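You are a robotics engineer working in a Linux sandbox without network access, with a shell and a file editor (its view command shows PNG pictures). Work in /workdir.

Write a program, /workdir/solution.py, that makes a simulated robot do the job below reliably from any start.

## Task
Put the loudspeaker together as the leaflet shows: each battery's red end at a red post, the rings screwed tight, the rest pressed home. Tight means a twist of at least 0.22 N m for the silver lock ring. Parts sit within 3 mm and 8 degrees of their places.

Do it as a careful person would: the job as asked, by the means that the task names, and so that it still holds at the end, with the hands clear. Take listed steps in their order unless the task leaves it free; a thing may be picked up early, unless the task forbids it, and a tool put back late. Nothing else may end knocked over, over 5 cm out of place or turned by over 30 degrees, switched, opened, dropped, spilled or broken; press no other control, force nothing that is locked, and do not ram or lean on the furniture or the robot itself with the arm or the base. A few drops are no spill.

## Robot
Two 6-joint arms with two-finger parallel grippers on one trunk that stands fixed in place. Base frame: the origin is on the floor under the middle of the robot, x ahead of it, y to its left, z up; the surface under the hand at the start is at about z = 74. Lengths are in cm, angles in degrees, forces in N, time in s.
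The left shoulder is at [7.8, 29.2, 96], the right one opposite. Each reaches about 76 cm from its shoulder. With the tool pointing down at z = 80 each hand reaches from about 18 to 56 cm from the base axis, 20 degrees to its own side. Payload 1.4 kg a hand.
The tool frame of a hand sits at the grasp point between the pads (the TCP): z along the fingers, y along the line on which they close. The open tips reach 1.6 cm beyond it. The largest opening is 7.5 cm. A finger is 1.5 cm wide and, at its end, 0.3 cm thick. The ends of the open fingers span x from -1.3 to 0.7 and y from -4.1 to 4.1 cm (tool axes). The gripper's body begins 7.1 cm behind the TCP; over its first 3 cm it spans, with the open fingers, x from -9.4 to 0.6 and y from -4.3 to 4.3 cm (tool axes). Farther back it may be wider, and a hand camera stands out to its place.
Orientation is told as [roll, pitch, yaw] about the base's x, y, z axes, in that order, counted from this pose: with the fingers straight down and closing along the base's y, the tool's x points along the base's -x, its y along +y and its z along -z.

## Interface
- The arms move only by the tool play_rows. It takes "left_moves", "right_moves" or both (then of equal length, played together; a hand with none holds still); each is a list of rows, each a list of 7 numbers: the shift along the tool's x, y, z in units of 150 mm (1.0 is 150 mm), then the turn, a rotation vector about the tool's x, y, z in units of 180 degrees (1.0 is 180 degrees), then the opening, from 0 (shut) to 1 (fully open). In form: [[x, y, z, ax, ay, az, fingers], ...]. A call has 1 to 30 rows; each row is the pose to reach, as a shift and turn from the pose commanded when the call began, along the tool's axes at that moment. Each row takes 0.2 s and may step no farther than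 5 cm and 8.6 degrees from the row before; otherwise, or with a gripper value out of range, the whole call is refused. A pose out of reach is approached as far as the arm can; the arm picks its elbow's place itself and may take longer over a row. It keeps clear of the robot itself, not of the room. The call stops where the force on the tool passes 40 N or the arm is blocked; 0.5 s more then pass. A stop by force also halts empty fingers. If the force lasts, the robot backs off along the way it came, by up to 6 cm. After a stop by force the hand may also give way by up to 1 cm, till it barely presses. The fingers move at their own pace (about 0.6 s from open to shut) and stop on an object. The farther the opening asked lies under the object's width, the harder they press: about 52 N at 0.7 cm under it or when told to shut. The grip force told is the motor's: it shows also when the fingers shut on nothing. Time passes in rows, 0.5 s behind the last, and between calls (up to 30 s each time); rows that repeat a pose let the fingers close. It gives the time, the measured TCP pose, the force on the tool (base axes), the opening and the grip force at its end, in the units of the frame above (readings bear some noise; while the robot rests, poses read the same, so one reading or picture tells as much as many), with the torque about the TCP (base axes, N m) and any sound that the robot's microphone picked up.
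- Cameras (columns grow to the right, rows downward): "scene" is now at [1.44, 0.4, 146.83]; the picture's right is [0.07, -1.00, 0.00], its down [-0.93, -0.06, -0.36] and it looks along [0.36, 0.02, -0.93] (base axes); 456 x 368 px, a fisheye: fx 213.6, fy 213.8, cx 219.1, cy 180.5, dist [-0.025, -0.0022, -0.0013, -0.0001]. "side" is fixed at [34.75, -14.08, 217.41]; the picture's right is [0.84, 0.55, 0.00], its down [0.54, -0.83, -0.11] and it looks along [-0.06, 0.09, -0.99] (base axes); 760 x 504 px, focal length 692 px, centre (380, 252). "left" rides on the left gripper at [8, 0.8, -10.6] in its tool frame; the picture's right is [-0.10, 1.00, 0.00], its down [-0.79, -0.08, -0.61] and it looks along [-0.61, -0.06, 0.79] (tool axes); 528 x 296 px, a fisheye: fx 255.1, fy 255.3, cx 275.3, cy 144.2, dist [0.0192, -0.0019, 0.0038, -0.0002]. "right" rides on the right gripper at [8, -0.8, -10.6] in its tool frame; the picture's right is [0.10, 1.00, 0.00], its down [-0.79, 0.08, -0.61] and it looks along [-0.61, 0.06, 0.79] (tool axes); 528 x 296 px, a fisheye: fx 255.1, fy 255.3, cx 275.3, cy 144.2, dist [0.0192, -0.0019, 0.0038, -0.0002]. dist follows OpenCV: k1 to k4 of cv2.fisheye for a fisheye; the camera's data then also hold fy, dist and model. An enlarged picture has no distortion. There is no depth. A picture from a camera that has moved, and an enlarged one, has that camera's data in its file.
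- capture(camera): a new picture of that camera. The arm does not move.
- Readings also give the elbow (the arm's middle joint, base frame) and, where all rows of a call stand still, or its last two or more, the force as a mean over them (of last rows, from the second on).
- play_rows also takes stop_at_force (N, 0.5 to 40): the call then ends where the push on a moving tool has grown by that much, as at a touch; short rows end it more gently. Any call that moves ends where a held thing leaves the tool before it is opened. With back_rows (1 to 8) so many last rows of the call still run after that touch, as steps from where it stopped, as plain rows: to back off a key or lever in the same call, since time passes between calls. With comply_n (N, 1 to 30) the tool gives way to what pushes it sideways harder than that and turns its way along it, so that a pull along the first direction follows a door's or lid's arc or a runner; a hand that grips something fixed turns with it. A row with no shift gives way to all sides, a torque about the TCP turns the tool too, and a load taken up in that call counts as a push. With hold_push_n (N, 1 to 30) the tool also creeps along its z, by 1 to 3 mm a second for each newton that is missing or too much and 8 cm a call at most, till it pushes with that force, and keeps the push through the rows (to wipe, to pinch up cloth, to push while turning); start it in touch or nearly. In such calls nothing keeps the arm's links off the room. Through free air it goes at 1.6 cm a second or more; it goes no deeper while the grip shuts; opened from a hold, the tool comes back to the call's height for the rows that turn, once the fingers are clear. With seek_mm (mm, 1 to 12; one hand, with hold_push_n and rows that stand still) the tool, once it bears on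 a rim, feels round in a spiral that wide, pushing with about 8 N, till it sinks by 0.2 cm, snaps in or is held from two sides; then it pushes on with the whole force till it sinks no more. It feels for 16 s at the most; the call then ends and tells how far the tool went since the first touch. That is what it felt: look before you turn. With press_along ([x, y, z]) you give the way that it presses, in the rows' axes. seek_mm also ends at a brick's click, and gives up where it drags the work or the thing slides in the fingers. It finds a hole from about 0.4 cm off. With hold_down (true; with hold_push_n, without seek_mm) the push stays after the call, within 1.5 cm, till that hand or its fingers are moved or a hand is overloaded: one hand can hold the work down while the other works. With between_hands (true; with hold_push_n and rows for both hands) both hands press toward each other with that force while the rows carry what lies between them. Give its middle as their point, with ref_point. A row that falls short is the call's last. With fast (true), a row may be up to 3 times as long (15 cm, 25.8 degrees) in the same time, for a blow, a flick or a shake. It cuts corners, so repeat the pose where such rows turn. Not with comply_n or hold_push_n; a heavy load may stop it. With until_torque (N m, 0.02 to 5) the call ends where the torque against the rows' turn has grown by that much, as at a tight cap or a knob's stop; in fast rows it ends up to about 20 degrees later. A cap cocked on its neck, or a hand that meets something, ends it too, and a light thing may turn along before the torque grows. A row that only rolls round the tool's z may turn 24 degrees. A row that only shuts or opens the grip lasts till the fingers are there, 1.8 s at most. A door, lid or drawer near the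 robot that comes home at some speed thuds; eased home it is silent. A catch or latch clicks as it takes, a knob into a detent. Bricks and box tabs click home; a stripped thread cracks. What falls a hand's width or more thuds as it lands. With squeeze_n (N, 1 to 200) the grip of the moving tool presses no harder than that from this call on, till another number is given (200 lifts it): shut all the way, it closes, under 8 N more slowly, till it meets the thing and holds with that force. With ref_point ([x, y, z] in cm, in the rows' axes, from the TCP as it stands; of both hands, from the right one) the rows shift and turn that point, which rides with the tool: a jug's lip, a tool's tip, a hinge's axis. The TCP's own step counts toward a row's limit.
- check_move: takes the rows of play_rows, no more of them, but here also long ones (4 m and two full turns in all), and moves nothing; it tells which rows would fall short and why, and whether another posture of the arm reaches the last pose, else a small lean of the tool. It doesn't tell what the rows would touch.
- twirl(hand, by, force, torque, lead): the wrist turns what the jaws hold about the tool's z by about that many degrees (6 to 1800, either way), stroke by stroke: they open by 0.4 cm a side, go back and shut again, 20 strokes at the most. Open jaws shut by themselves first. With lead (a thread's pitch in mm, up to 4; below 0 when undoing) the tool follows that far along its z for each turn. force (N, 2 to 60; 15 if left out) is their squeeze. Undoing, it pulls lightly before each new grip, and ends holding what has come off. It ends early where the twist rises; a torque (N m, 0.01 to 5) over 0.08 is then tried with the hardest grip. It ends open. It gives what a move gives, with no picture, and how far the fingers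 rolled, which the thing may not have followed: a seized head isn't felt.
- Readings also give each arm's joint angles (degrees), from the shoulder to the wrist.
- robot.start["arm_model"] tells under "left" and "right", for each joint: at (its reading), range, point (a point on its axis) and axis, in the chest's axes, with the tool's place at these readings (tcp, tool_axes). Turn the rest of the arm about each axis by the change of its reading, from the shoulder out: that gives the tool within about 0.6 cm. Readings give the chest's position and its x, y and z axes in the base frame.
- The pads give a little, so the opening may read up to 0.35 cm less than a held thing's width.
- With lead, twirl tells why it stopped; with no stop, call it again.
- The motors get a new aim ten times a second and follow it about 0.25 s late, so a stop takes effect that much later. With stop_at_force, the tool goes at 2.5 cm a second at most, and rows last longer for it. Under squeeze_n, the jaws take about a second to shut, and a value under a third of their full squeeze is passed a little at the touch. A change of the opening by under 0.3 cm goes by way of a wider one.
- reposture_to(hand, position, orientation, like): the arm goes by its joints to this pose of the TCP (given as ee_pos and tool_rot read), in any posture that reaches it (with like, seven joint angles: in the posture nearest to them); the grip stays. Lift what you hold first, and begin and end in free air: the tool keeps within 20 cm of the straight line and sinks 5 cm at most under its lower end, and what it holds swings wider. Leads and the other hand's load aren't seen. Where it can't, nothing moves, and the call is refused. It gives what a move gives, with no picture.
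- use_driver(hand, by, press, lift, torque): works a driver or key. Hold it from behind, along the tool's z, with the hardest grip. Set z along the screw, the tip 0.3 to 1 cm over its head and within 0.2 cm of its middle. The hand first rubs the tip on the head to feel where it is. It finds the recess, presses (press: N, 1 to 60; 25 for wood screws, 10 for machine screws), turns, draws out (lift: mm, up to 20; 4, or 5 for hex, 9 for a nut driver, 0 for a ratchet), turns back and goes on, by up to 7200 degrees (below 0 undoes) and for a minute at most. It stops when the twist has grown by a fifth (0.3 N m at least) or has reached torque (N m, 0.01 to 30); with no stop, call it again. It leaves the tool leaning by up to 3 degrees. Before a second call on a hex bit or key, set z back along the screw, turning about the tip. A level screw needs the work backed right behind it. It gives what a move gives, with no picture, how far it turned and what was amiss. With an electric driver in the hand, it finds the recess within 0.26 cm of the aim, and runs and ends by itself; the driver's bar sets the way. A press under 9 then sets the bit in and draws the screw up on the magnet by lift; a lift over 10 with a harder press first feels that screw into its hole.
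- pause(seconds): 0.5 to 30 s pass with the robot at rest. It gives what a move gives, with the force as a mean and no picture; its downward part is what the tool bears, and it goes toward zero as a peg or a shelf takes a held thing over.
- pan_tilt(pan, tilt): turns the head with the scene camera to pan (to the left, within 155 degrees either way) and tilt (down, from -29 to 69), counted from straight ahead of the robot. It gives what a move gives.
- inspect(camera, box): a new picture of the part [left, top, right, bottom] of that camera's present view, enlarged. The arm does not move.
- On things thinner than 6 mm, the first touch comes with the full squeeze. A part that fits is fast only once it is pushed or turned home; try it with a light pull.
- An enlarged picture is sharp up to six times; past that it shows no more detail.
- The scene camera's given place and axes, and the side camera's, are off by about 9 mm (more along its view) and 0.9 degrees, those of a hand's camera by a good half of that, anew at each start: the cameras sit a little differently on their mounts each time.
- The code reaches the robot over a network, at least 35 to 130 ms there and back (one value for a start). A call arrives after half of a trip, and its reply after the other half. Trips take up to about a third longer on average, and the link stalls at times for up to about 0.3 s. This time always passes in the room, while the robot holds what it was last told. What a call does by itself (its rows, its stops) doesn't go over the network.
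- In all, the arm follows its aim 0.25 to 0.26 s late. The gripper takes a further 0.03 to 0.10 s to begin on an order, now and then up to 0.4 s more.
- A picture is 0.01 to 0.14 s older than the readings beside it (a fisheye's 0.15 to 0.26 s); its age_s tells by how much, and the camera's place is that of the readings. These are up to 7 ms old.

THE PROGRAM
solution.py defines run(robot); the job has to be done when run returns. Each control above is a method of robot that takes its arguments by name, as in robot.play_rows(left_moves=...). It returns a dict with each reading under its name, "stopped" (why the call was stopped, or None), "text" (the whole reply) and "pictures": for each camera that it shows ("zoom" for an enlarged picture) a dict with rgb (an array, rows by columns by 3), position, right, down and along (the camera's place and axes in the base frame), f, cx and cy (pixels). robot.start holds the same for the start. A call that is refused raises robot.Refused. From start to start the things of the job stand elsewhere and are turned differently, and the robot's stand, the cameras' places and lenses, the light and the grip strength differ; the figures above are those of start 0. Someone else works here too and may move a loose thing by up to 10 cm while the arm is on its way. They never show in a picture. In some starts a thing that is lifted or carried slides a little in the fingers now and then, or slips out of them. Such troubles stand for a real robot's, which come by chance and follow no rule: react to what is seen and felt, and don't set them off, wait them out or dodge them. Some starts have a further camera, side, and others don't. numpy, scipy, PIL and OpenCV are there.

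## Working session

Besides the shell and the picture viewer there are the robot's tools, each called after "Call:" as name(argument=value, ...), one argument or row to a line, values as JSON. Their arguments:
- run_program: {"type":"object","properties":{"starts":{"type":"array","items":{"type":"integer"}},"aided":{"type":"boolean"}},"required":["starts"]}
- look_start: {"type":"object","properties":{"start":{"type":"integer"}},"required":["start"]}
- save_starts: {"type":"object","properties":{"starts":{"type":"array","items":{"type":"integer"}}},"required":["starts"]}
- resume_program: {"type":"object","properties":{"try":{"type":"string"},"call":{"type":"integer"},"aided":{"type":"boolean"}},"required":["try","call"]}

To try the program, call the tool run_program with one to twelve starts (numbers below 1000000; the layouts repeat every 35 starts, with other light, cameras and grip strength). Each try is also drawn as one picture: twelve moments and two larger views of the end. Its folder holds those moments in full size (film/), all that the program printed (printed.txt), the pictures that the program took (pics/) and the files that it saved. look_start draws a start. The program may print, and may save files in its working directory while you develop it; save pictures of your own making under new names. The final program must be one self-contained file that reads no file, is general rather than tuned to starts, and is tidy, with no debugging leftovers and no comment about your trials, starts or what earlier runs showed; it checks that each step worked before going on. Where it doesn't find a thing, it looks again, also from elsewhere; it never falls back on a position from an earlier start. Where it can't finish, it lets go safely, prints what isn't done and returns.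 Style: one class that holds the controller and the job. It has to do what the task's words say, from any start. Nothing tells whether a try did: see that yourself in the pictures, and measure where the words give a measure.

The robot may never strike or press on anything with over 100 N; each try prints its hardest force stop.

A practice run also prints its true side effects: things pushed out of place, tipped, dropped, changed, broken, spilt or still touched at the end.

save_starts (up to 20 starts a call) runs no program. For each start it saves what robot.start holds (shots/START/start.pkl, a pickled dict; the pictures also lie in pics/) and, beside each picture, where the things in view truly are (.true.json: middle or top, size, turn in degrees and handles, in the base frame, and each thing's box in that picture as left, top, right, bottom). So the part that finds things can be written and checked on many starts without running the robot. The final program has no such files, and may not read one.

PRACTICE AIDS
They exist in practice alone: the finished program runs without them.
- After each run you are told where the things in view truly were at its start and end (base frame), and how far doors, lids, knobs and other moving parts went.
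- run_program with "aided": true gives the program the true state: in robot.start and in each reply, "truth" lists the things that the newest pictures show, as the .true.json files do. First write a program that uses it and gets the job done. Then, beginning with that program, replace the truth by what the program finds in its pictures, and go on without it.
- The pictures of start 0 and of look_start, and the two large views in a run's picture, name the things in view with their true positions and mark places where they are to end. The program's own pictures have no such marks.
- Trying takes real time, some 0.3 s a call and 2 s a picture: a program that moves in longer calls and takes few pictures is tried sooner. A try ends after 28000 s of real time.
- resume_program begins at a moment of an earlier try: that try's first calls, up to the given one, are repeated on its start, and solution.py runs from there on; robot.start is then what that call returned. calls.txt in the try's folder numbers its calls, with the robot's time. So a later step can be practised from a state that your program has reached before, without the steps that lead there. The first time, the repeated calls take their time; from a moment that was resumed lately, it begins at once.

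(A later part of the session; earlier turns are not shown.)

```bash
cd /workdir; cat src/28_arm.py src/30_parts.py
```

```text
# ---------------------------------------------------------------- the arms

SIDES = {'left': 1, 'right': -1}
TOOL_DOWN = np.diag([-1.0, 1, -1, 1])
WRIST = np.array([-4.4, 0, -16.63])
LINKS = [((6, 0, 96), Z), ((2, 0, 0), Y), ((0, 0, 26.4), Y), ((24.5, 0, 6), Y), ((0, 0, -7.4), X), ((0, 0, 0), Z)]
JOINT_LOW = np.array([-100, -80, -68, -176, -86, -116])
JOINT_HIGH = np.array([100, 110, 80, -4, 86, 116])


def joint_frames(hand, joints):
    """The frame behind each joint, and last the tool's, for one set of angles or a stack of them."""
    pose, frames = shift(0, 30 * SIDES[hand], 0), []
    for (link, axis), joint in zip(LINKS, np.radians(joints).T):
        cross = np.zeros((4, 4))
        cross[:3, :3] = np.cross(np.eye(3), axis)
        pose = pose @ (shift(link) + np.multiply.outer(np.sin(joint), cross)
                       + np.multiply.outer(1 - np.cos(joint), cross @ cross))
        frames.append(pose)
    return frames + [pose @ TOOL_DOWN @ shift(-WRIST)]


def forward(hand, joints):
    return joint_frames(hand, joints)[-1]


def solve_joints(hand, tools):
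    """Joint angles for a tool pose or a stack of them; the elbow reads too straight where out of reach."""
    wrist = tools[..., :3, 3] + tools[..., :3, :3] @ WRIST - [6, 30 * SIDES[hand], 96]
    pan = np.arctan2(wrist[..., 1], wrist[..., 0])
    axes, cos, sin = tools[..., :3, :3] * [-1, 1, -1], np.cos(pan)[..., None], np.sin(pan)[..., None]
    out, across = cos * axes[..., 0, :] + sin * axes[..., 1, :], cos * axes[..., 1, :] - sin * axes[..., 0, :]
    pitch = np.arctan2(out[..., 2], axes[..., 2, 2])
    roll, spin = -np.arcsin(across[..., 2].clip(-1, 1)), np.arctan2(across[..., 0], across[..., 1])
    x = np.hypot(wrist[..., 0], wrist[..., 1]) - 2 + 7.4 * np.sin(pitch)
    z = wrist[..., 2] + 7.4 * np.cos(pitch)
    upper, fore = 26.4, np.hypot(24.5, 6)
    bend = np.arccos(((x * x + z * z - upper ** 2 - fore ** 2) / (2 * upper * fore)).clip(-1, 1))
    shoulder = np.arctan2(x, z) - np.arctan2(fore * np.sin(bend), upper + fore * np.cos(bend))
    elbow = bend - np.arctan2(24.5, 6)
    return np.degrees(np.stack([pan, shoulder, elbow, pitch - shoulder - elbow, roll, spin], -1))


def read_joints(reply, hand):
    """The joint angles of a reply, refined by the tool's place, which is told more finely."""
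    told, side = reply[hand + '_joint angles'], SIDES[hand]
    joints = np.array([-side * told[0], told[1], told[3] - 90, told[4] - 90, side * (told[5] - 90), side * told[6]])
    point = forward(hand, joints)[:3, 3]
    effects = np.radians(jacobian(hand, joints, point)[:3])
    return joints + effects.T @ np.linalg.solve(effects @ effects.T + 0.01 * np.eye(3), reply[hand + '_ee_pos'] - point)


def tool_attitude(yaw, tilt, roll=0.0):
    """The tool facing `yaw`, its fingers swung forward by `tilt` from straight down."""
    return turn(Z, yaw) @ turn(Y, -tilt) @ turn(X, roll) @ TOOL_DOWN


# What is unknown about an arm: joint offsets, sag under its weight, the place of its base, and a
# remainder (shift and turn of the tool) that holds only near the present posture.
OFFSET, SAG, BASE, REMAINDER = slice(0, 6), slice(6, 12), slice(12, 15), slice(15, 21)
ERROR_SPREAD = np.r_[1.5, 1.5, 2, 3, 3, 3, 0, 0.5, 0.5, 1, 1, 0.5, 1.2, 1.2, 0.4, [0.16] * 3, [0.008] * 3]
STIFFNESS = np.radians([80, 80, 80, 10, 10, 10])
GIVE = 0.03  # cm a newton that a pushing tool reads lower than it is
LEARNING = np.array([0.4, 0.3, 0.3, 0.7, 0.7, 0.7])
RUN_UP = np.array([0.3, 0.85, 0.6, 0.65, 0.65, 0.65])


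def burden(joints):
    """The weight that each joint bears, in rough shares."""
    shoulder, elbow, pitch = np.radians(np.cumsum(joints[..., 1:4], -1)).T
    roll, spin = np.radians(joints[..., 4:]).T
    return np.array([0 * spin, np.sin(shoulder), np.cos(elbow), -np.sin(pitch), -np.sin(roll) * np.cos(pitch),
                     np.sin(pitch) * np.sin(spin)]).T


def friction(joints):
    """How far each joint trails its command."""
    return np.array([0.28, 0.6, 0.5, 0.55, 0.5, 0.5]) + np.array([0, 1.0, 0.25, 0, 0, 0]) * np.abs(burden(joints))


def joint_errors(arm, joints):
    return arm.errors[OFFSET] + arm.errors[SAG] * burden(joints)


def true_joints(arm):
    return arm.joints + joint_errors(arm, arm.joints)


def true_tool(arm):
    tool = shift(arm.errors[BASE]) @ forward(arm.name, true_joints(arm))
    return motion_about(tool[:3, 3], arm.errors[REMAINDER]) @ tool


def true_joints_for(arm, tool):
    return solve_joints(arm.name, shift(-arm.errors[BASE]) @ motion_about(tool[:3, 3], -arm.errors[REMAINDER]) @ tool)


def read_joints_for(arm, tool):
    true = true_joints_for(arm, tool)
    return true - joint_errors(arm, true - joint_errors(arm, true - arm.errors[OFFSET]))


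def swung_up(arm, tool, height):
    """The pose from which the shoulder alone lowers the tool by `height` to `tool`."""
    motion = jacobian(arm.name, true_joints_for(arm, tool), tool[:3, 3] - arm.errors[BASE])[:, 1]
    return motion_about(tool[:3, 3], motion * height / motion[2]) @ tool


def jacobian(hand, joints, point):
    """Shift of a point on the tool (cm) and the tool's turn for each radian of each joint."""
    frames = joint_frames(hand, joints)
    axes = [frame[:3, :3] @ axis for frame, (_, axis) in zip(frames, LINKS)]
    return np.array([np.r_[np.cross(axis, point - frame[:3, 3]), axis] for frame, axis in zip(frames, axes)]).T


def joint_effects(arm, point):
    return np.radians(jacobian(arm.name, true_joints(arm), point - arm.errors[BASE]))


def error_effects(arm, point):
    """How each of an arm's errors shifts and turns the hand about a point."""
    per_degree = joint_effects(arm, point)
    remainder = np.eye(6)
    remainder[:3, 3:] = np.cross(np.eye(3), point - true_tool(arm)[:3, 3]).T
    return np.hstack([per_degree, per_degree * burden(arm.joints), np.eye(6, 3), remainder])


def fewest_joints(effects, miss):
    """Joint steps that remove most of a miss (in tolerances), leaving coarse or needless joints alone."""
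    scatter = np.array([0.07, 0.2, 0.35, 0.06, 0.06, 0.08])
    best = np.inf, None
    for choice in range(1, 64):
        used = (choice >> np.arange(6)) % 2 == 1
        step = np.zeros(6)
        step[used] = np.linalg.solve(effects[:, used].T @ effects[:, used] + 0.15 * np.eye(used.sum()),
                                     effects[:, used].T @ miss)
        cost = length(miss - effects @ step) ** 2 + length(effects * scatter * used) ** 2 * 0.5
        best = min(best, (cost + 0.15 * step @ step + 0.03 * used.sum(), step), key=lambda item: item[0])
    return best[1]


# ---------------------------------------------------------------- the kit

TABLE, MAT, TABLE_EDGE, LEAFLET = 74.0, 75.1, -28.5, 20.5
BAY, COLLAR, DECK = 6.62, 7.1, 3.6
PINS = [(2.47, 9.97), (2.47, -9.97)]
PEGS = [(1.71, 1.8), (0.61, -1.8)]
SHAFT, PORT, TWEETER_HOLES = (-1.4, 0), (1.4, 0), [(0, 2.75), (0, -2.75)]
# Boxes on both sides of the jig's middle line: range ahead, range aside, height over the mat.
FIXTURES = [((-21.45, 7.5), (0, 29.9), 0.0), ((-19.1, -18.6), (6.4, 10.6), 0.45), ((-17.0, -16.5), (6.4, 10.6), 0.45),
            ((-19.3, -16.3), (0, 1.8), 0.8), ((-1.3, 24), (31.9, 70), 5.6), ((1, 22), (35, 70), 9.0)]


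def case_solids():
    solids = [block(DARK, (5.97, 24.52), 0, 0.38, corner=0.5), block(DARK, (5.97, 21), 0.38, 2.38, corner=0.5),
              block(AIR, (5.44, 20.47), 0.38, 2.38, corner=0.24)]
    for side, pin, peg in zip((1, -1), PINS, PEGS):
        bay = (0, side * BAY)
        solids += [block(DARK, (3.53, 0.33), 0.38, 2.84, (0, side * 11.4)),
                   block(DARK, (2.52, 7.08), 0.38, 1.02, bay), block(AIR, (2.02, 6.58), 0.38, 1.02, bay),
                   block(DARK, (4.02, 0.54), 0.38, 0.78, (0, side * 1.8)), rod(LIGHT, 0.24, 0.78, 1.5, peg, 0.1),
                   rod(DARK, 0.5, 0.38, 2.38, pin), rod(DARK, 0.195, 2.38, 3.02, pin, 0.1)]
        for end in (1, -1):
            solids += [block(METAL, (1.2, 0.22), 1.02, 1.89, (0, side * BAY + end * 3.4)),
                       block(LIGHT, (0.586, 2.775), 0, 0.325, (end * 3.353, side * 11.458)),
                       block(LIGHT, (2.2, 0.586), 0, 0.325, (end * 1.96, side * 12.553))]
    return solids


def baffle_solids():
    solids = [lathe(TEAL, [(0.48, 0), (0.55, 0.07), (0.55, 1.13), (0.48, 1.2)], core=(2.45, 9.95))]
    for at in (0, COLLAR), (0, -COLLAR):
        solids += [rod(TEAL, 2.366, 1.2, 2.0, at, 0.07), lathe(AIR, [(2.12, 0), (2.12, 1.93), (2.19, 2.001)], at)]
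    for radius, places in (0.8, TWEETER_HOLES + [PORT]), (0.324, [SHAFT]), (0.23, PINS):
        solids += [lathe(AIR, [(radius, 0), (radius, 1.13), (radius + 0.07, 1.201)], at) for at in places]
    return solids


def board_solids():
    return [block(BLUE, (4.4, 5.0), 0, 0.16, corner=0.285), *(rod(AIR, 0.25, 0, 0.16, at) for at in PEGS),
            block(METAL, (1.38, 1.38), 0.16, 1.39, SHAFT), rod(METAL, 0.293, 1.39, 4.0, SHAFT, 0.08),
            rod(METAL, 0.32, 0.16, 0.91, (-0.5, 1.8)), rod(METAL, 0.32, 0.16, 0.91, (-1.4, 1.8)),
            block(DARK, (0.98, 0.98), 0.16, 0.23, (0.5, 0))]


SOLIDS = {
    'case': case_solids(),
    'battery': [lathe(PURPLE, [(0.81, 0.02), (0.9, 0.11), (0.9, 4.85)]), rod(RED, 0.9, 4.85, 6.38, bevel=0.09),
                paint(rod(METAL, 0.8, 0, 0.1)), paint(rod(METAL, 0.8, 6.3, 6.4)), rod(METAL, 0.353, 6.3, 6.49)],
    'board': board_solids(),
    'baffle': baffle_solids(),
    'woofer': [lathe(METAL, [(1.18, 0), (1.26, 0.08), (1.26, 0.8)]),
               lathe(DARK, [(1.33, 0.8), (2.2, 1.7), (2.2, 1.92), (2.35, 1.921), (2.35, 2.53), (2.28, 2.6)]),
               rod(AIR, 1.97, 2.41, 2.6), lathe(AIR, [(0.55, 2.1), (1.59, 2.41)]), paint(rod(YELLOW, 1.59, 2.0, 2.42)),
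               paint(rod(DARK, 0.55, 2.0, 2.42))],
    'ring': [rod(METAL, 2.8, 0, 1.9, bevel=0.07),
             lathe(AIR, [(2.53, 0), (2.53, 1.3), (2.14, 1.301), (2.14, 1.54), (2.41, 1.541), (2.41, 1.9)])],
    'grille': [lathe(DARK, [(2.27, 0), (2.35, 0.08), (2.35, 0.9), (2.25, 1.0)])],
    'tweeter': [lathe(DARK, [(0.7, 0), (0.8, 0.1), (0.8, 1.0)]), rod(ORANGE, 1.15, 1.0, 1.9, bevel=0.08),
                paint(rod(METAL, 1.2, 1.8, 1.9)), rod(DARK, 0.743, 1.8, 1.9)],
    'tube': [lathe(LIGHT, [(0.72, 0), (0.8, 0.08), (0.8, 1.42), (1.0, 1.421), (1.0, 2.2)]),
             lathe(AIR, [(0.59, 0), (0.59, 2.04), (0.75, 2.201)]), paint(rod(DARK, 0.68, 0.1, 2.0))],
    'knob': [rod(YELLOW, 0.88, 0, 1.5, bevel=0.1), rod(AIR, 0.32, 0, 1.1)],
    'bumper': [block(ORANGE, (5.8, 1.6), 0, 3.2, corner=0.42), block(AIR, (3.8, 0.54), 0, 2.6)],
}


@lru_cache(None)
def shape_of(kind):
    return build_shape(SOLIDS[kind], 0.2 if kind in ('case', 'baffle') else 0.1)


def middle_of(thing):
    return apply(thing.pose, shape_of(thing.kind).middle)


def hold(width, centre, reach, closing=Y, bearings=(0,), cost=0.0):
    """Two opposite patches that the pads can pinch; `reach` is their half size, across and along."""
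    frames = [shift(centre) @ turn(Z, bearing) @ swing(Y, closing) for bearing in bearings]
    return Record(width=width, frames=frames, reach=reach, cost=cost)


def part(marks, seats, entry, snug, holds, spins=36, rests=(0, 180), let_go=0.0, push=10.0, presses=(), twist=2.0,
         mouth=None):
    """What the job needs to know of a kind of part.

    `marks` are its telling colours, `rests` the tilts at which it can lie and `spins` its symmetry.
    Heights over the seat: at `entry` it first meets the kit, at `mouth` (if that is lower) its own
    hole or blade, under `snug` it is well in, and from `let_go` it may be released and pushed home at
    its `presses`.  It is set in with up to `push` newtons, lined up within `twist` degrees.
    """
    return Record(marks=marks, seats=seats, entry=entry, snug=snug, holds=holds, rests=rests, let_go=let_go, push=push,
                  presses=presses, twist=twist, mouth=mouth or entry,
                  spins=np.array([turn(Z, 360 * k / spins) for k in range(spins)]))


def press(point, opening=0.0, closing=None):
    """A place where the two fingertips push a part home, and the line they must then lie on, if any."""
    return Record(point=np.array(point, float), opening=opening, closing=closing)


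ALL_ROUND, BOTH_WAYS = range(0, 360, 15), (0, 180)
PARTS = {
    'battery': part([PURPLE, RED], [shift(0, y, 1.3) @ turn(X, 90) @ shift(0, 0, -3.25) for y in (BAY, -BAY)], 1.4, 0.8,
                    [hold(1.8, (0, 0, 3.25), (0, 1.2)), hold(6.5, (0, 0, 3.25), (0.5, 0.5), Z, BOTH_WAYS, 3)],
                    rests=(90,), let_go=0.8, push=5, presses=[press((0, 0.83, 3.25), 0.7, X)], twist=1.5),
    'board': part([BLUE], [shift(0, 0, 0.8)], 0.75, 0.25, [hold(0.59, (*SHAFT, 2.8), (0, 1.1), bearings=ALL_ROUND)],
                  spins=1, rests=(0,), push=4, twist=1.0),
    'baffle': part([TEAL], [shift(0, 0, 2.4)], 2.4, 0.35,
                   [hold(4.73, (0, y, 1.6), (0, 0.33), bearings=ALL_ROUND) for y in (COLLAR, -COLLAR)],
                   spins=1, rests=(0,), push=5, presses=[press((0.8, y, 1.2)) for y in (4.1, -4.1)], twist=0.4),
    'woofer': part([DARK, YELLOW], [shift(0, y, 2.5) for y in (COLLAR, -COLLAR)], 1.0, 0.35,
                   [hold(4.7, (0, 0, 2.26), (0, 0.28)), hold(2.5, (0, 0, 0.42), (0, 0.35), cost=2)],
                   rests=(0, 59, 180), let_go=0.25, push=4),
    'ring': part([], [shift(0, y, 3.8) for y in (COLLAR, -COLLAR)], 1.3, 0.65, [hold(5.6, (0, 0, 0.95), (0, 0.85))],
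                 rests=(0, 90, 180), push=4),
    'grille': part([DARK], [shift(0, y, 5.33) for y in (COLLAR, -COLLAR)], 0.4, 0.2, [hold(4.7, (0, 0, 0.5), (0, 0.4))],
                   rests=(0, 90), presses=[press((0, 0, 1.0), 2.0)]),
    'tweeter': part([ORANGE, DARK], [shift(*at, DECK - 1.0) for at in TWEETER_HOLES], 1.0, 0.55,
                    [hold(2.3, (0, 0, 1.42), (0, 0.4)), hold(1.6, (0, 0, 0.52), (0, 0.42), cost=2),
                     hold(1.9, (0, 0, 0.95), (0.5, 0.5), Z, BOTH_WAYS, 2)],
                    rests=(0, 70, 180), let_go=0.5, presses=[press((0, 0, 1.9), 1.5)]),
    'tube': part([], [shift(*PORT, DECK - 1.42)], 1.42, 0.85,
                 [hold(2.0, (0, 0, 1.8), (0, 0.38)), hold(2.2, (0, 0, 1.1), (0.55, 0.55), Z, BOTH_WAYS, 2)],
                 rests=(0, 81, 180), let_go=0.8, presses=[press((0, 0, 2.2), 1.45)]),
    'knob': part([YELLOW], [shift(*SHAFT, 3.72)], 1.05, 0.55,
                 [hold(1.76, (0, 0, 0.72), (0, 0.65)), hold(1.5, (0, 0, 0.75), (0.5, 0.5), Z, BOTH_WAYS, 2)],
                 rests=(0, 90, 180), let_go=0.5, presses=[press((0, 0, 1.5), 0.3)]),
    'bumper': part([ORANGE], [shift(0, y, 0.4) for y in (11.42, -11.42)], 3.2, 1.55,
                   [hold(1.6, (0, 0, 1.6), (2.4, 1.5)), hold(5.8, (0, 0, 1.6), (0.4, 1.5), X, cost=0.5),
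                    hold(3.2, (0, 0, 1.6), (2.4, 0.7), Z, BOTH_WAYS, 1)],
                   spins=2, rests=(0, 90, 180), let_go=1.5, presses=[press((0, 0, 3.2))], twist=1.0, mouth=2.44),
}
```

```bash
cd /workdir; cat src/35_planning.py src/40_survey.py
```

```text
# ---------------------------------------------------------------- heights and clearance

CELL = 0.125
MAP_CORNER, MAP_SIZE = np.array([0.0, -70.0]), (760, 1120)
MARGINS = (0.04, 0.15, 0.3, 0.6, 1.2, 2.4)
CROWDING = (np.inf, 3.0, 1.0, 0.4, 0.15, 0.0)


def cells_of(points):
    cell = ((points[..., :2] - MAP_CORNER) / CELL).astype(np.int32)
    return cell[..., 0].clip(0, MAP_SIZE[0] - 1), cell[..., 1].clip(0, MAP_SIZE[1] - 1)


def widened(heights, radius):
    size = 2 * int(round(radius / CELL)) + 1
    return cv2.dilate(heights, cv2.getStructuringElement(cv2.MORPH_ELLIPSE, (size, size)))


def relief(ground, things):
    """Height maps of the ground with the things on it, one for each margin of safety."""
    sure, loose = ground.copy(), np.zeros_like(ground)
    for thing in things:
        points = apply(thing.pose, shape_of(thing.kind).skin)
        np.maximum.at(sure if thing.seated else loose, cells_of(points), points[:, 2])
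    heights = np.maximum(sure, widened(loose, 0.25))
    return np.array([widened(heights, margin) + np.float32(margin) for margin in MARGINS])


def gaps(heights, tools, points):
    """The least height of points, carried by each of a stack of tool poses, over a height map."""
    spots = np.einsum('nij,pj->npi', tools[:, :3, :3].astype(np.float32), points.astype(np.float32), optimize=True)
    spots += tools[:, None, :3, 3].astype(np.float32)
    return (spots[..., 2] - heights[cells_of(spots)]).min(1)


def crowding_cost(maps, tools, narrow, wide):
    """How close the hand comes to anything at each pose; infinite where it would touch."""
    cost = np.zeros(len(tools))
    for points, spare in zip(gripper_points(round(narrow, 1), round(wide, 1)), (0, 2)):
        near = np.flatnonzero(np.isfinite(cost))
        for level in range(4 - spare // 2, -1, -1):
            near = near[gaps(maps[level + spare], tools[near], points) < 0] if len(near) else near
            cost[near] += CROWDING[level]
    return cost


def body_clearance(hand, tools):
    """How far a hand keeps from the robot's platform and from its own shoulder."""
    x, y, z = np.moveaxis(tools[..., :3, :3] @ HAND_CORNERS.T + tools[..., :3, 3:], -2, 0)
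    platform = np.maximum(x - 16.8 + (y / 30) ** 2, z - 85.4)
    return np.minimum(np.minimum(platform, x - 5), np.hypot(x - 6, y - 30 * SIDES[hand]) - 5.8).min(-1)


def posture_cost(arm, tools):
    """How awkward each of a stack of tool poses is for an arm; infinite where it is out of reach."""
    true = solve_joints(arm.name, shift(-arm.errors[BASE]) @ tools)
    read = true - joint_errors(arm, true)
    room = np.minimum(read - JOINT_LOW, JOINT_HIGH - read)
    room[:, 2] = np.minimum(room[:, 2], true[:, 2] - JOINT_LOW[2])
    cost = np.sum((1 - room / [12, 12, 35, 12, 12, 25]).clip(0) ** 2 * [2, 2, 4, 2, 2, 2], -1)
    lean = np.degrees(np.arcsin(-tools[:, 2, 0].clip(-1, 1)))
    cost += ((lean - 12) / 22) ** 2 + (tools[:, 2, 1] / 0.3) ** 2
    cost[(room.min(-1) < 2) | (tools[:, 2, 2] > -0.45)] = np.inf
    near = np.flatnonzero(np.isfinite(cost) & (tools[:, 0, 3] < 42))
    clearance = np.minimum(body_clearance(arm.name, forward(arm.name, read[near])),
                           body_clearance(arm.name, tools[near]) + 2)
    cost[near] += np.where(clearance < 1.5, np.inf, (1 - clearance / 5).clip(0) * 4)
    return cost


def way_out(tools):
    """The direction in which the jaws leave a thing: as nearly upward as their faces allow."""
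    closing = tools[..., :3, 1]
    return unit(Z - closing * closing[..., 2:])


def stance_cost(arm, maps, tools, width, spare):
    """The cost of working at each tool pose with the jaws `spare` wider than a thing."""
    above = tools.copy()
    above[:, :3, 3] += 2.5 * way_out(tools)
    cost = np.maximum(posture_cost(arm, tools), posture_cost(arm, above))
    able = np.flatnonzero(np.isfinite(cost))
    cost[able] += crowding_cost(maps, tools[able], width, min(width + spare, 7.5))
    return cost


# ---------------------------------------------------------------- grasps

FINGERTIP = np.array([0.45, 0, 1.6])
ATTITUDES = np.array([tool_attitude(yaw, tilt, roll) for yaw in range(-120, 121, 10)
                      for tilt in range(0, 56, 5) for roll in (0, -8, 8, -16, 16, -24, 24)])


@lru_cache(None)
def grasps_of(kind):
    """Ways to hold a part: tool poses in its frame, with their widths and costs."""
    specks = shape_of(kind).specks
    tools, widths, costs = [], [], []
    for pinch in PARTS[kind].holds:
        across, along = pinch.reach
        patch = np.array([(x, 0, z) for x in np.linspace(-across, across, 15 if across else 1)
                          for z in np.linspace(-along, along, 15)])
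        for swung in range(-180, 180, 6 if len(pinch.frames) < 3 else 9):
            attitude = turn(Y, swung) @ TOOL_DOWN
            for tool, cost in pinches(attitude, patch, pinch.reach):
                for frame in pinch.frames:
                    local = apply(inverse(frame @ tool), specks)
                    beside = np.abs(local[:, 1]) - pinch.width / 2
                    if not np.any((beside > 0.08) & (beside < 2) & (depth_in_finger(local) > -0.15)):
                        tools.append(frame @ tool)
                        widths.append(pinch.width)
                        costs.append(1.5 * (cost + pinch.cost))
    return Record(tools=np.array(tools), widths=np.array(widths), costs=np.array(costs), rough=False)


def pinches(attitude, patch, reach):
    """Places of the tool, at one attitude, at which the pads cover enough of a patch."""
    found = {}
    for down in (Z, -Z, X, -X):
        ahead = -down @ attitude[:3, 2]
        if ahead < 0.55:
            continue
        aside = np.cross(Y, down)
        tip = attitude[:3, :3] @ [0.05 - 0.45 * down @ attitude[:3, 0], 0, 1.6]
        half, broad = np.abs(down)[[0, 2]] @ reach, np.abs(aside)[[0, 2]] @ reach
        for offset in (0,) if broad < 1 else (0, broad - 0.6, 0.6 - broad):
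            for depth in (0.3, 0.45, 0.6, 0.8, 1.1, 1.5):
                tool = shift(down * (half - depth) + aside * offset - tip) @ attitude
                local = apply(inverse(tool), patch)
                inside = depth_in_finger(local) * (local[:, 0] > -1.0)
                if inside.max() > 0.15 and depth < 2 * half + 0.85:
                    span = length(np.ptp(local[inside > 0.05], axis=0))
                    cost = 0.12 / inside.max() ** 2 * 0.5 + 0.5 / (span + 0.1) + 0.2 * abs(offset)
                    found[depth, offset, tuple(down)] = tool, cost
    return found.values()


def facing_axes(kind, closings):
    """For directions in a part's frame, the nearest ones along which jaws lie flat on it."""
    sideways = closings * [1, 1, 0]
    if len(PARTS[kind].spins) < 3:
        sideways *= np.abs(sideways) == np.abs(sideways).max(-1, keepdims=True)
    endwise = np.abs(closings[..., 2:]) > np.linalg.norm(sideways, axis=-1, keepdims=True)
    return unit(np.where(endwise, closings * Z, sideways))


def rough_grasps(arm, thing):
    """Grasps with the jaws askew to a part, for one that lies where no square grasp reaches."""
    shape = shape_of(thing.kind)
    size, top = shape.high - shape.low, apply(thing.pose, shape.points)[:, 2].max()
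    lengthwise = np.eye(3)[size.argmax()] * (size.max() - np.median(size)) / 2
    aims = apply(thing.pose, shape.middle + np.outer((0, -1, 1), lengthwise))
    aims = np.vstack([aims, np.maximum(aims, [-np.inf, -np.inf, top - 0.55])])
    tools = np.vstack([shift(aim) @ ATTITUDES @ shift(-0.1, 0, -1.3) for aim in aims])
    costs = np.repeat([6, 7, 7, 7.5, 8.5, 8.5], len(ATTITUDES))
    postures, tools = posture_cost(arm, tools), inverse(thing.pose) @ tools
    closings = tools[:, :3, 1]
    skew = np.degrees(np.arccos(np.sum(closings * facing_axes(thing.kind, closings), 1).clip(0, 1)))
    costs = costs + (skew / 16) ** 2
    best = np.argsort(postures + costs)[:min(600, np.isfinite(postures).sum())]
    tools, costs = tools[best], costs[best]
    local = np.einsum('nji,npj->npi', tools[:, :3, :3], shape.specks - tools[:, None, :3, 3])
    sides = np.where(depth_in_finger(local) > -0.25, local[..., 1], np.nan)
    low, high = np.fmin.reduce(sides, 1), np.fmax.reduce(sides, 1)
    tools[:, :3, 3] += tools[:, :3, 1] * (low + high)[:, None] / 2
    fits = high - low < 6.2
    return Record(tools=tools[fits], widths=np.ceil(5 * (high - low)[fits]) / 5, costs=costs[fits], rough=True)


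def squared(kind, grip):
    """The pose of a part in the hand once the jaws have turned it square to them."""
    face = grip[:3, :3] @ facing_axes(kind, grip[1, :3])
    grip = shift(Z) @ swing(face, Y) @ shift(-Z) @ grip
    return shift(0, -apply(grip, shape_of(kind).middle)[1], 0) @ grip


# ---------------------------------------------------------------- seating

HANDY_SPOTS = [(33, 0), (44, 0), (34, 20), (34, -20), (46, 20), (46, -20)]
DETOUR = 12.0
PATIENCE = 4500.0
NUDGES = [(0, 0), (0, 0), (0.1, 0), (-0.1, 0), (0, 0.1), (0, -0.1)]
SCREW_STEP, RING_SQUEEZE, TIGHT = 8, 13.0, 0.28


def open_way(grasps, costs):
    """A way that leaves it for later where the part is laid down."""
    return Record(grasps=grasps, costs=costs, poses=[None] * len(costs), final=np.zeros(len(costs), bool))


def wiggles(force):
    """Rows of sideways force and of twist that work a caught part into its seat."""
    steps = np.arange(16)
    sways = np.c_[np.cos(steps * np.pi / 4), np.sin(steps * np.pi / 4), 0.08 * np.sin(steps * np.pi / 4)]
    return [*(force * sways * np.minimum((steps + 2) / 8, 1)[:, None]), (0, 0, 0), (0, 0, 0)]


def deviation(kind, pose, seat):
    """How far a part is beside its seat and over it, and by how many degrees it is turned."""
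    middle = shape_of(kind).middle
    off = apply(pose, middle) - apply(seat, middle)
    spins = PARTS[kind].spins
    degrees = angle(pose[:3, 2], seat[:3, 2]) if len(spins) > 2 else min(apart(pose, spun)[1] for spun in seat @ spins)
    return length(off[:2]), off[2], degrees


def nearly_seated(kind, pose, seat):
    aside, high, degrees = deviation(kind, pose, seat)
    return aside < 0.6 and high < max(PARTS[kind].entry, 0.5) and degrees < 15


# ---------------------------------------------------------------- recognising parts

HUES = {TEAL: (185, 22, 0.22), BLUE: (227, 16, 0.1), PURPLE: (265, 18, 0.22), RED: (2, 12, 0.38),
        ORANGE: (25, 11, 0.3), YELLOW: (48, 11, 0.42)}
CLEAREST_FIRST = 'baffle', 'battery', 'bumper', 'board', 'grille', 'woofer', 'ring', 'knob', 'tweeter', 'tube'
FLAT_KINDS = 'ring', 'grille'
PLATFORM = box_corners((5, 16.9), (-44, 44), (80, 85.4))
STEP = 0.25
PLAN_GRID = np.stack(np.meshgrid(np.arange(12, 88, STEP), np.arange(-62, 62, STEP), [MAT + 0.4], indexing='ij'), -1)[:, :, 0]


def balance(view, case):
    """The gains that give the mat round the case its usual colour in a view."""
    spots = [(x, y, 0) for x in range(-14, 7) for y in range(-20, 21) if abs(x) > 4 or abs(y) > 13]
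    pixels = project(view, apply(case, spots))[None]
    colours = sample(view.image, pixels)[sample(view.usable, pixels, 0) > 0.99]
    level = np.median(colours / colours.sum(1, keepdims=True), 0) * np.percentile(colours.sum(1), 70)
    return (PALETTE[GROUND] / level).astype(np.float32)


def colour_maps(image, with_glare=True):
    """For each colour of the palette, where a balanced picture shows it."""
    hue, saturation, value = cv2.split(cv2.cvtColor(image, cv2.COLOR_RGB2HSV))
    maps = np.zeros((len(PALETTE),) + hue.shape, np.float32)
    for colour, (middle, half, least) in HUES.items():
        maps[colour] = (np.abs(wrap(hue - middle)) < half) & (saturation > least)
    glare = ((value - 225) / 25).clip(0, 0.7) * (saturation < 0.3)
    plain = 1 - maps.max(0) * (value > 50) * (saturation > 0.33)
    maps = np.maximum(maps, glare * with_glare)
    maps[DARK] = ((140 - value) / 40).clip(0, 1) * plain - (1 - plain) * (value > 110)
    maps[LIGHT], maps[METAL] = plain * (value / 80).clip(0, 1), plain
    return maps


def slide_colours(patch, maps, shape, pose, margin):
    """The share of a model's picture that has the right colour, for every shift of it."""
    half = shape.radius * patch.f / length(apply(pose, shape.middle) - patch.pose[:3, 3])
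    steps = np.linspace(-half, half, 26)
    pixels = np.stack(np.meshgrid(steps, steps), -1).reshape(-1, 2) + project(patch, apply(pose, shape.middle))
    into = inverse(pose)
    colours = cast(shape, apply(into, patch.pose[:3, 3]), sight_lines(patch, pixels) @ into[:3, :3].T)
    pixels, colours = pixels[colours != AIR], colours[colours != AIR]
    weights = np.where(colours == METAL, 0.3, 1) / np.sqrt(np.bincount(colours)[colours])
    return slide(maps, colours, pixels, weights / weights.sum(), margin)


def resting_poses(kind, step=None):
    """The ways in which a part can lie on a flat top, with its middle at the origin."""
    spec, shape = PARTS[kind], shape_of(kind)
    lies = [turn(X, tilt) for tilt in spec.rests] + [turn(Y, 90)] * (len(spec.spins) == 2)
    return [turn(Z, bearing) @ lie @ shift(-shape.middle) for lie in lies
            for bearing in range(0, 360 if abs(lie[2, 2]) < 0.99 else 360 // len(spec.spins),
                                 step or min(15, int(45 / shape.radius)))]


def nearest_rest(kind, pose):
    """The resting pose that is turned least from a pose."""
    return min(resting_poses(kind, 5), key=lambda rest: deviation(kind, rest, pose)[2])


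def tilted(kind, pose, axis, degrees):
    return motion_about(apply(pose, shape_of(kind).middle), np.r_[0, 0, 0, unit(axis) * np.radians(degrees)]) @ pose


def leanings(kind, pose, degrees):
    return [tilted(kind, pose, turn(Z, bearing)[:3, 0], degrees) for bearing in range(0, 360, 90)]


def turned_over(kind, pose):
    return tilted(kind, pose, pose[:3, 0], 180)


def evidence(fit):
    """The length of edge that speaks for a fit, less that which speaks against it."""
    return (fit.merit - 0.4) * fit.length


def grounded(kind, pose, heights, direction=-Z):
    """The pose moved along a direction as far as the part can go without sinking into a height map."""
    poses = np.array([shift(direction * distance) @ pose for distance in np.arange(7, -9, -0.04)])
    points = shape_of(kind).points
    return poses[(gaps(heights, poses, points[::len(points) // 600 + 1]) > -0.02).argmax()]


def unevenness(kind, pose, heights):
    return np.ptp(heights[cells_of(apply(pose, shape_of(kind).specks))])


def part_edges(kind, pose, others, backdrop=GROUND):
    """The edge source of a part at about this pose among other things."""
    shape, middle = shape_of(kind), apply(pose, shape_of(kind).middle)
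    screens = [(shape_of(t.kind), inverse(pose) @ t.pose) for t in others
               if length(middle_of(t) - middle) < shape_of(t.kind).radius + shape.radius + 1]
    return edge_source([(shape, np.eye(4))], screens, backdrop)


def judged(view, kind, fit):
    """A fit with the share of the right colours added to its merit."""
    shape = shape_of(kind)
    patch = look_at(view, apply(fit.pose, shape.middle), shape.radius + 0.3, shape.radius / 30)
    maps = np.where(patch.usable > 0.99, colour_maps(patch.image), 0.5)
    fit.colour = float(slide_colours(patch, maps, shape, fit.pose, 0)[0, 0])
    fit.merit += 0.5 * (fit.colour - 1) - 0.3 * max(0.0, 0.6 - fit.share)
    return fit


def likely_poses(view, kind, poses, doubt, others, count):
    """The few unlike poses that match a picture best, each swung about the camera by up to `doubt` cm."""
    shape, eye = shape_of(kind), view.pose[:3, 3]
    step = 0.06 + shape.radius / 80
    patch = look_at(view, apply(poses[0], shape.middle), shape.radius + doubt + 1, step)
    edges, margin = edge_maps(patch), int(doubt / step)
    colours = np.where(patch.usable > 0.99, colour_maps(patch.image), np.float32(0.3))
    found = []
    for pose in poses:
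        scores = slide_edges(patch, edges, moved_edges(part_edges(kind, pose, others), pose, eye), margin)
        scores += 0.3 * slide_colours(patch, colours, shape, pose, margin)
        row, column = np.unravel_index(scores.argmax(), scores.shape)
        line = sight_lines(patch, patch.centre + [column - margin, row - margin])
        found.append((scores.max(), shift(eye) @ swing(patch.pose[:3, 2], line) @ shift(-eye) @ pose))
    kept = []
    for _, pose in sorted(found, key=lambda item: -item[0]):
        new_rest = all(abs(pose[2, 2] - other[2, 2]) > 0.2 for other in kept)
        if new_rest or (len(kept) < count and all(apart(pose, other)[1] > 25 for other in kept)):
            kept.append(pose)
    return kept


def oddness(kind, pose):
    """What it counts against a pose that the part is not in its usual attitude."""
    degrees = abs(angle(pose[:3, 2], Z) - PARTS[kind].rests[0])
    return 0.05 * round(degrees / 100 + 0.1) + 0.15 * (kind in FLAT_KINDS and 40 < degrees < 140)


def recognise(view, kind, point, doubt, heights, others):
    """The best fit of a part that rests somewhere near a point."""
    shape, sight = shape_of(kind), unit(point - view.pose[:3, 3])

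    def refined(pose, tilt, enough=0.0):
        pose, spread = grounded(kind, pose, heights, sight), covariance(0.4, (tilt, tilt, 8))
        fit = best_fit(view, part_edges(kind, pose, others), [pose], spread, 0.25, shape.middle, pose, enough)
        fit.pose, fit.tilt = grounded(kind, fit.pose, heights, sight), tilt
        fit.merit -= oddness(kind, fit.pose)
        return judged(view, kind, fit)

    poses = [shift(point) @ pose for pose in resting_poses(kind)]
    fits = [refined(pose, 1.5) for pose in likely_poses(view, kind, poses, doubt, others, 3)]
    for fit in sorted(fits, key=lambda fit: -fit.merit)[:2]:
        if fit.merit > 0.25 and unevenness(kind, fit.pose, widened(heights, 0.4)) > 0.3:
            leaning = likely_poses(view, kind, leanings(kind, fit.pose, min(20, 70 / shape.radius)), 0.6, others, 2)
            fits += [refined(pose, 10) for pose in [fit.pose, *leaning]]
    fits += [refined(fit.pose, fit.tilt, 0.85) for fit in sorted(fits, key=lambda fit: -fit.merit)[:2] if fit.merit > 0.45]
    return max(fits, key=lambda fit: fit.merit)


def inset(view, point):
    """How far a point lies inside a picture, in pixels."""
    pixel = project(view, point)
    return np.minimum(pixel, np.array(view.usable.shape[::-1]) - pixel).min(-1)


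def plan_view(views):
    """The bench as seen from straight above, and where it is in view."""
    image, best = np.zeros(PLAN_GRID.shape, np.float32), np.zeros(PLAN_GRID.shape[:2])
    for view in views:
        pixels = project(view, PLAN_GRID)
        merit = inset(view, PLAN_GRID) * (sample(view.usable, pixels, 0) > 0.99)
        image[merit > best] = sample(cv2.GaussianBlur(view.image, (0, 0), 0.8), pixels)[merit > best]
        best = np.maximum(best, merit)
    return image, best > 0


def peaks(values, radius, count):
    """The points of the plan view at which values form the clearest spots of about this radius."""
    sigma = 0.6 * radius / STEP
    xx, yy, xy = (ndimage.gaussian_filter(values.astype(np.float32), sigma, order) for order in ((2, 0), (0, 2), (1, 1)))
    spots = -(xx + yy) / 2 - 0.9 * np.hypot((xx - yy) / 2, xy)
    tops = np.argwhere((spots == ndimage.maximum_filter(spots, int(3 * sigma))) & (spots > 0.03 * spots.max()))
    return [PLAN_GRID[tuple(top)] for top in tops[np.argsort(-spots[tuple(tops.T)])][:count]]


def likely_places(views, kind, allowed):
    """Where the part's colours show, or for a colourless part, where there are curved edges."""
    image, seen = plan_view(views)
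    marks = PARTS[kind].marks
    if marks:
        values = sum(colour_maps(image, False)[mark].clip(0) * (0.3 if mark == DARK else 1) for mark in marks)
        values = ndimage.median_filter(values, min(9, int(0.55 * shape_of(kind).radius / STEP)))
    else:
        values = np.sqrt(cv2.cornerMinEigenVal(contrast_scale(image).mean(2), 5).clip(0))
        seen = ndimage.binary_erosion(seen, iterations=4)
    return peaks(values * seen * allowed, 0.7 * shape_of(kind).radius, 10)


def leaflet_foot(views, case):
    """The frame, x pointing away, of the dark line on which the leaflet leans behind the case."""
    grey = contrast_scale(plan_view(views)[0]).mean(2)
    ridge = np.minimum(np.roll(grey, 3, 0), np.roll(grey, -3, 0)) - grey
    yaws = np.arange(-15, 15.1, 0.5)
    lines = [case @ shift(x, 0, 0) @ turn(Z, yaw) for x in np.arange(10, 26, STEP) for yaw in yaws]

    def darkness(lines, spots):
        points = np.array([apply(line, np.outer(spots, Y)) for line in lines])
        return sample(ridge, ((points - PLAN_GRID[0, 0]) / STEP)[..., 1::-1])

    strength = np.percentile(darkness(lines, np.arange(-12, 12.1)), 35, axis=1)
    near = (strength >= 0.6 * strength.max()).argmax()
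    line = lines[near + strength[near:near + 3 * len(yaws)].argmax()]
    lines = [line @ shift(0, y, 0) for y in range(-14, 15)]
    return lines[darkness(lines, np.arange(-LEAFLET, LEAFLET)).clip(0, strength.max()).mean(1).argmax()]


def ground_map(case, leaflet):
    """Heights of the table and of what is fixed round the jig: mat, part stands, trays and leaflet."""
    cells = np.stack(np.meshgrid(*map(np.arange, MAP_SIZE), indexing='ij'), -1)
    points = np.dstack([(cells + 0.5) * CELL + MAP_CORNER, np.zeros(MAP_SIZE)])
    x, y, _ = np.moveaxis(apply(inverse(case), points), -1, 0)
    ground = np.full(MAP_SIZE, TABLE, np.float32)
    for (near, far), (inner, outer), top in FIXTURES:
        ground[(x > near) & (x < far) & (np.abs(y) >= inner) & (np.abs(y) < outer)] = MAT + top
    behind, aside, _ = np.moveaxis(apply(inverse(leaflet), points), -1, 0)
    return np.maximum(ground, (TABLE + (3 * behind + 1).clip(0, 30)) * (np.abs(aside) < LEAFLET + 1.5)).astype(np.float32)
```

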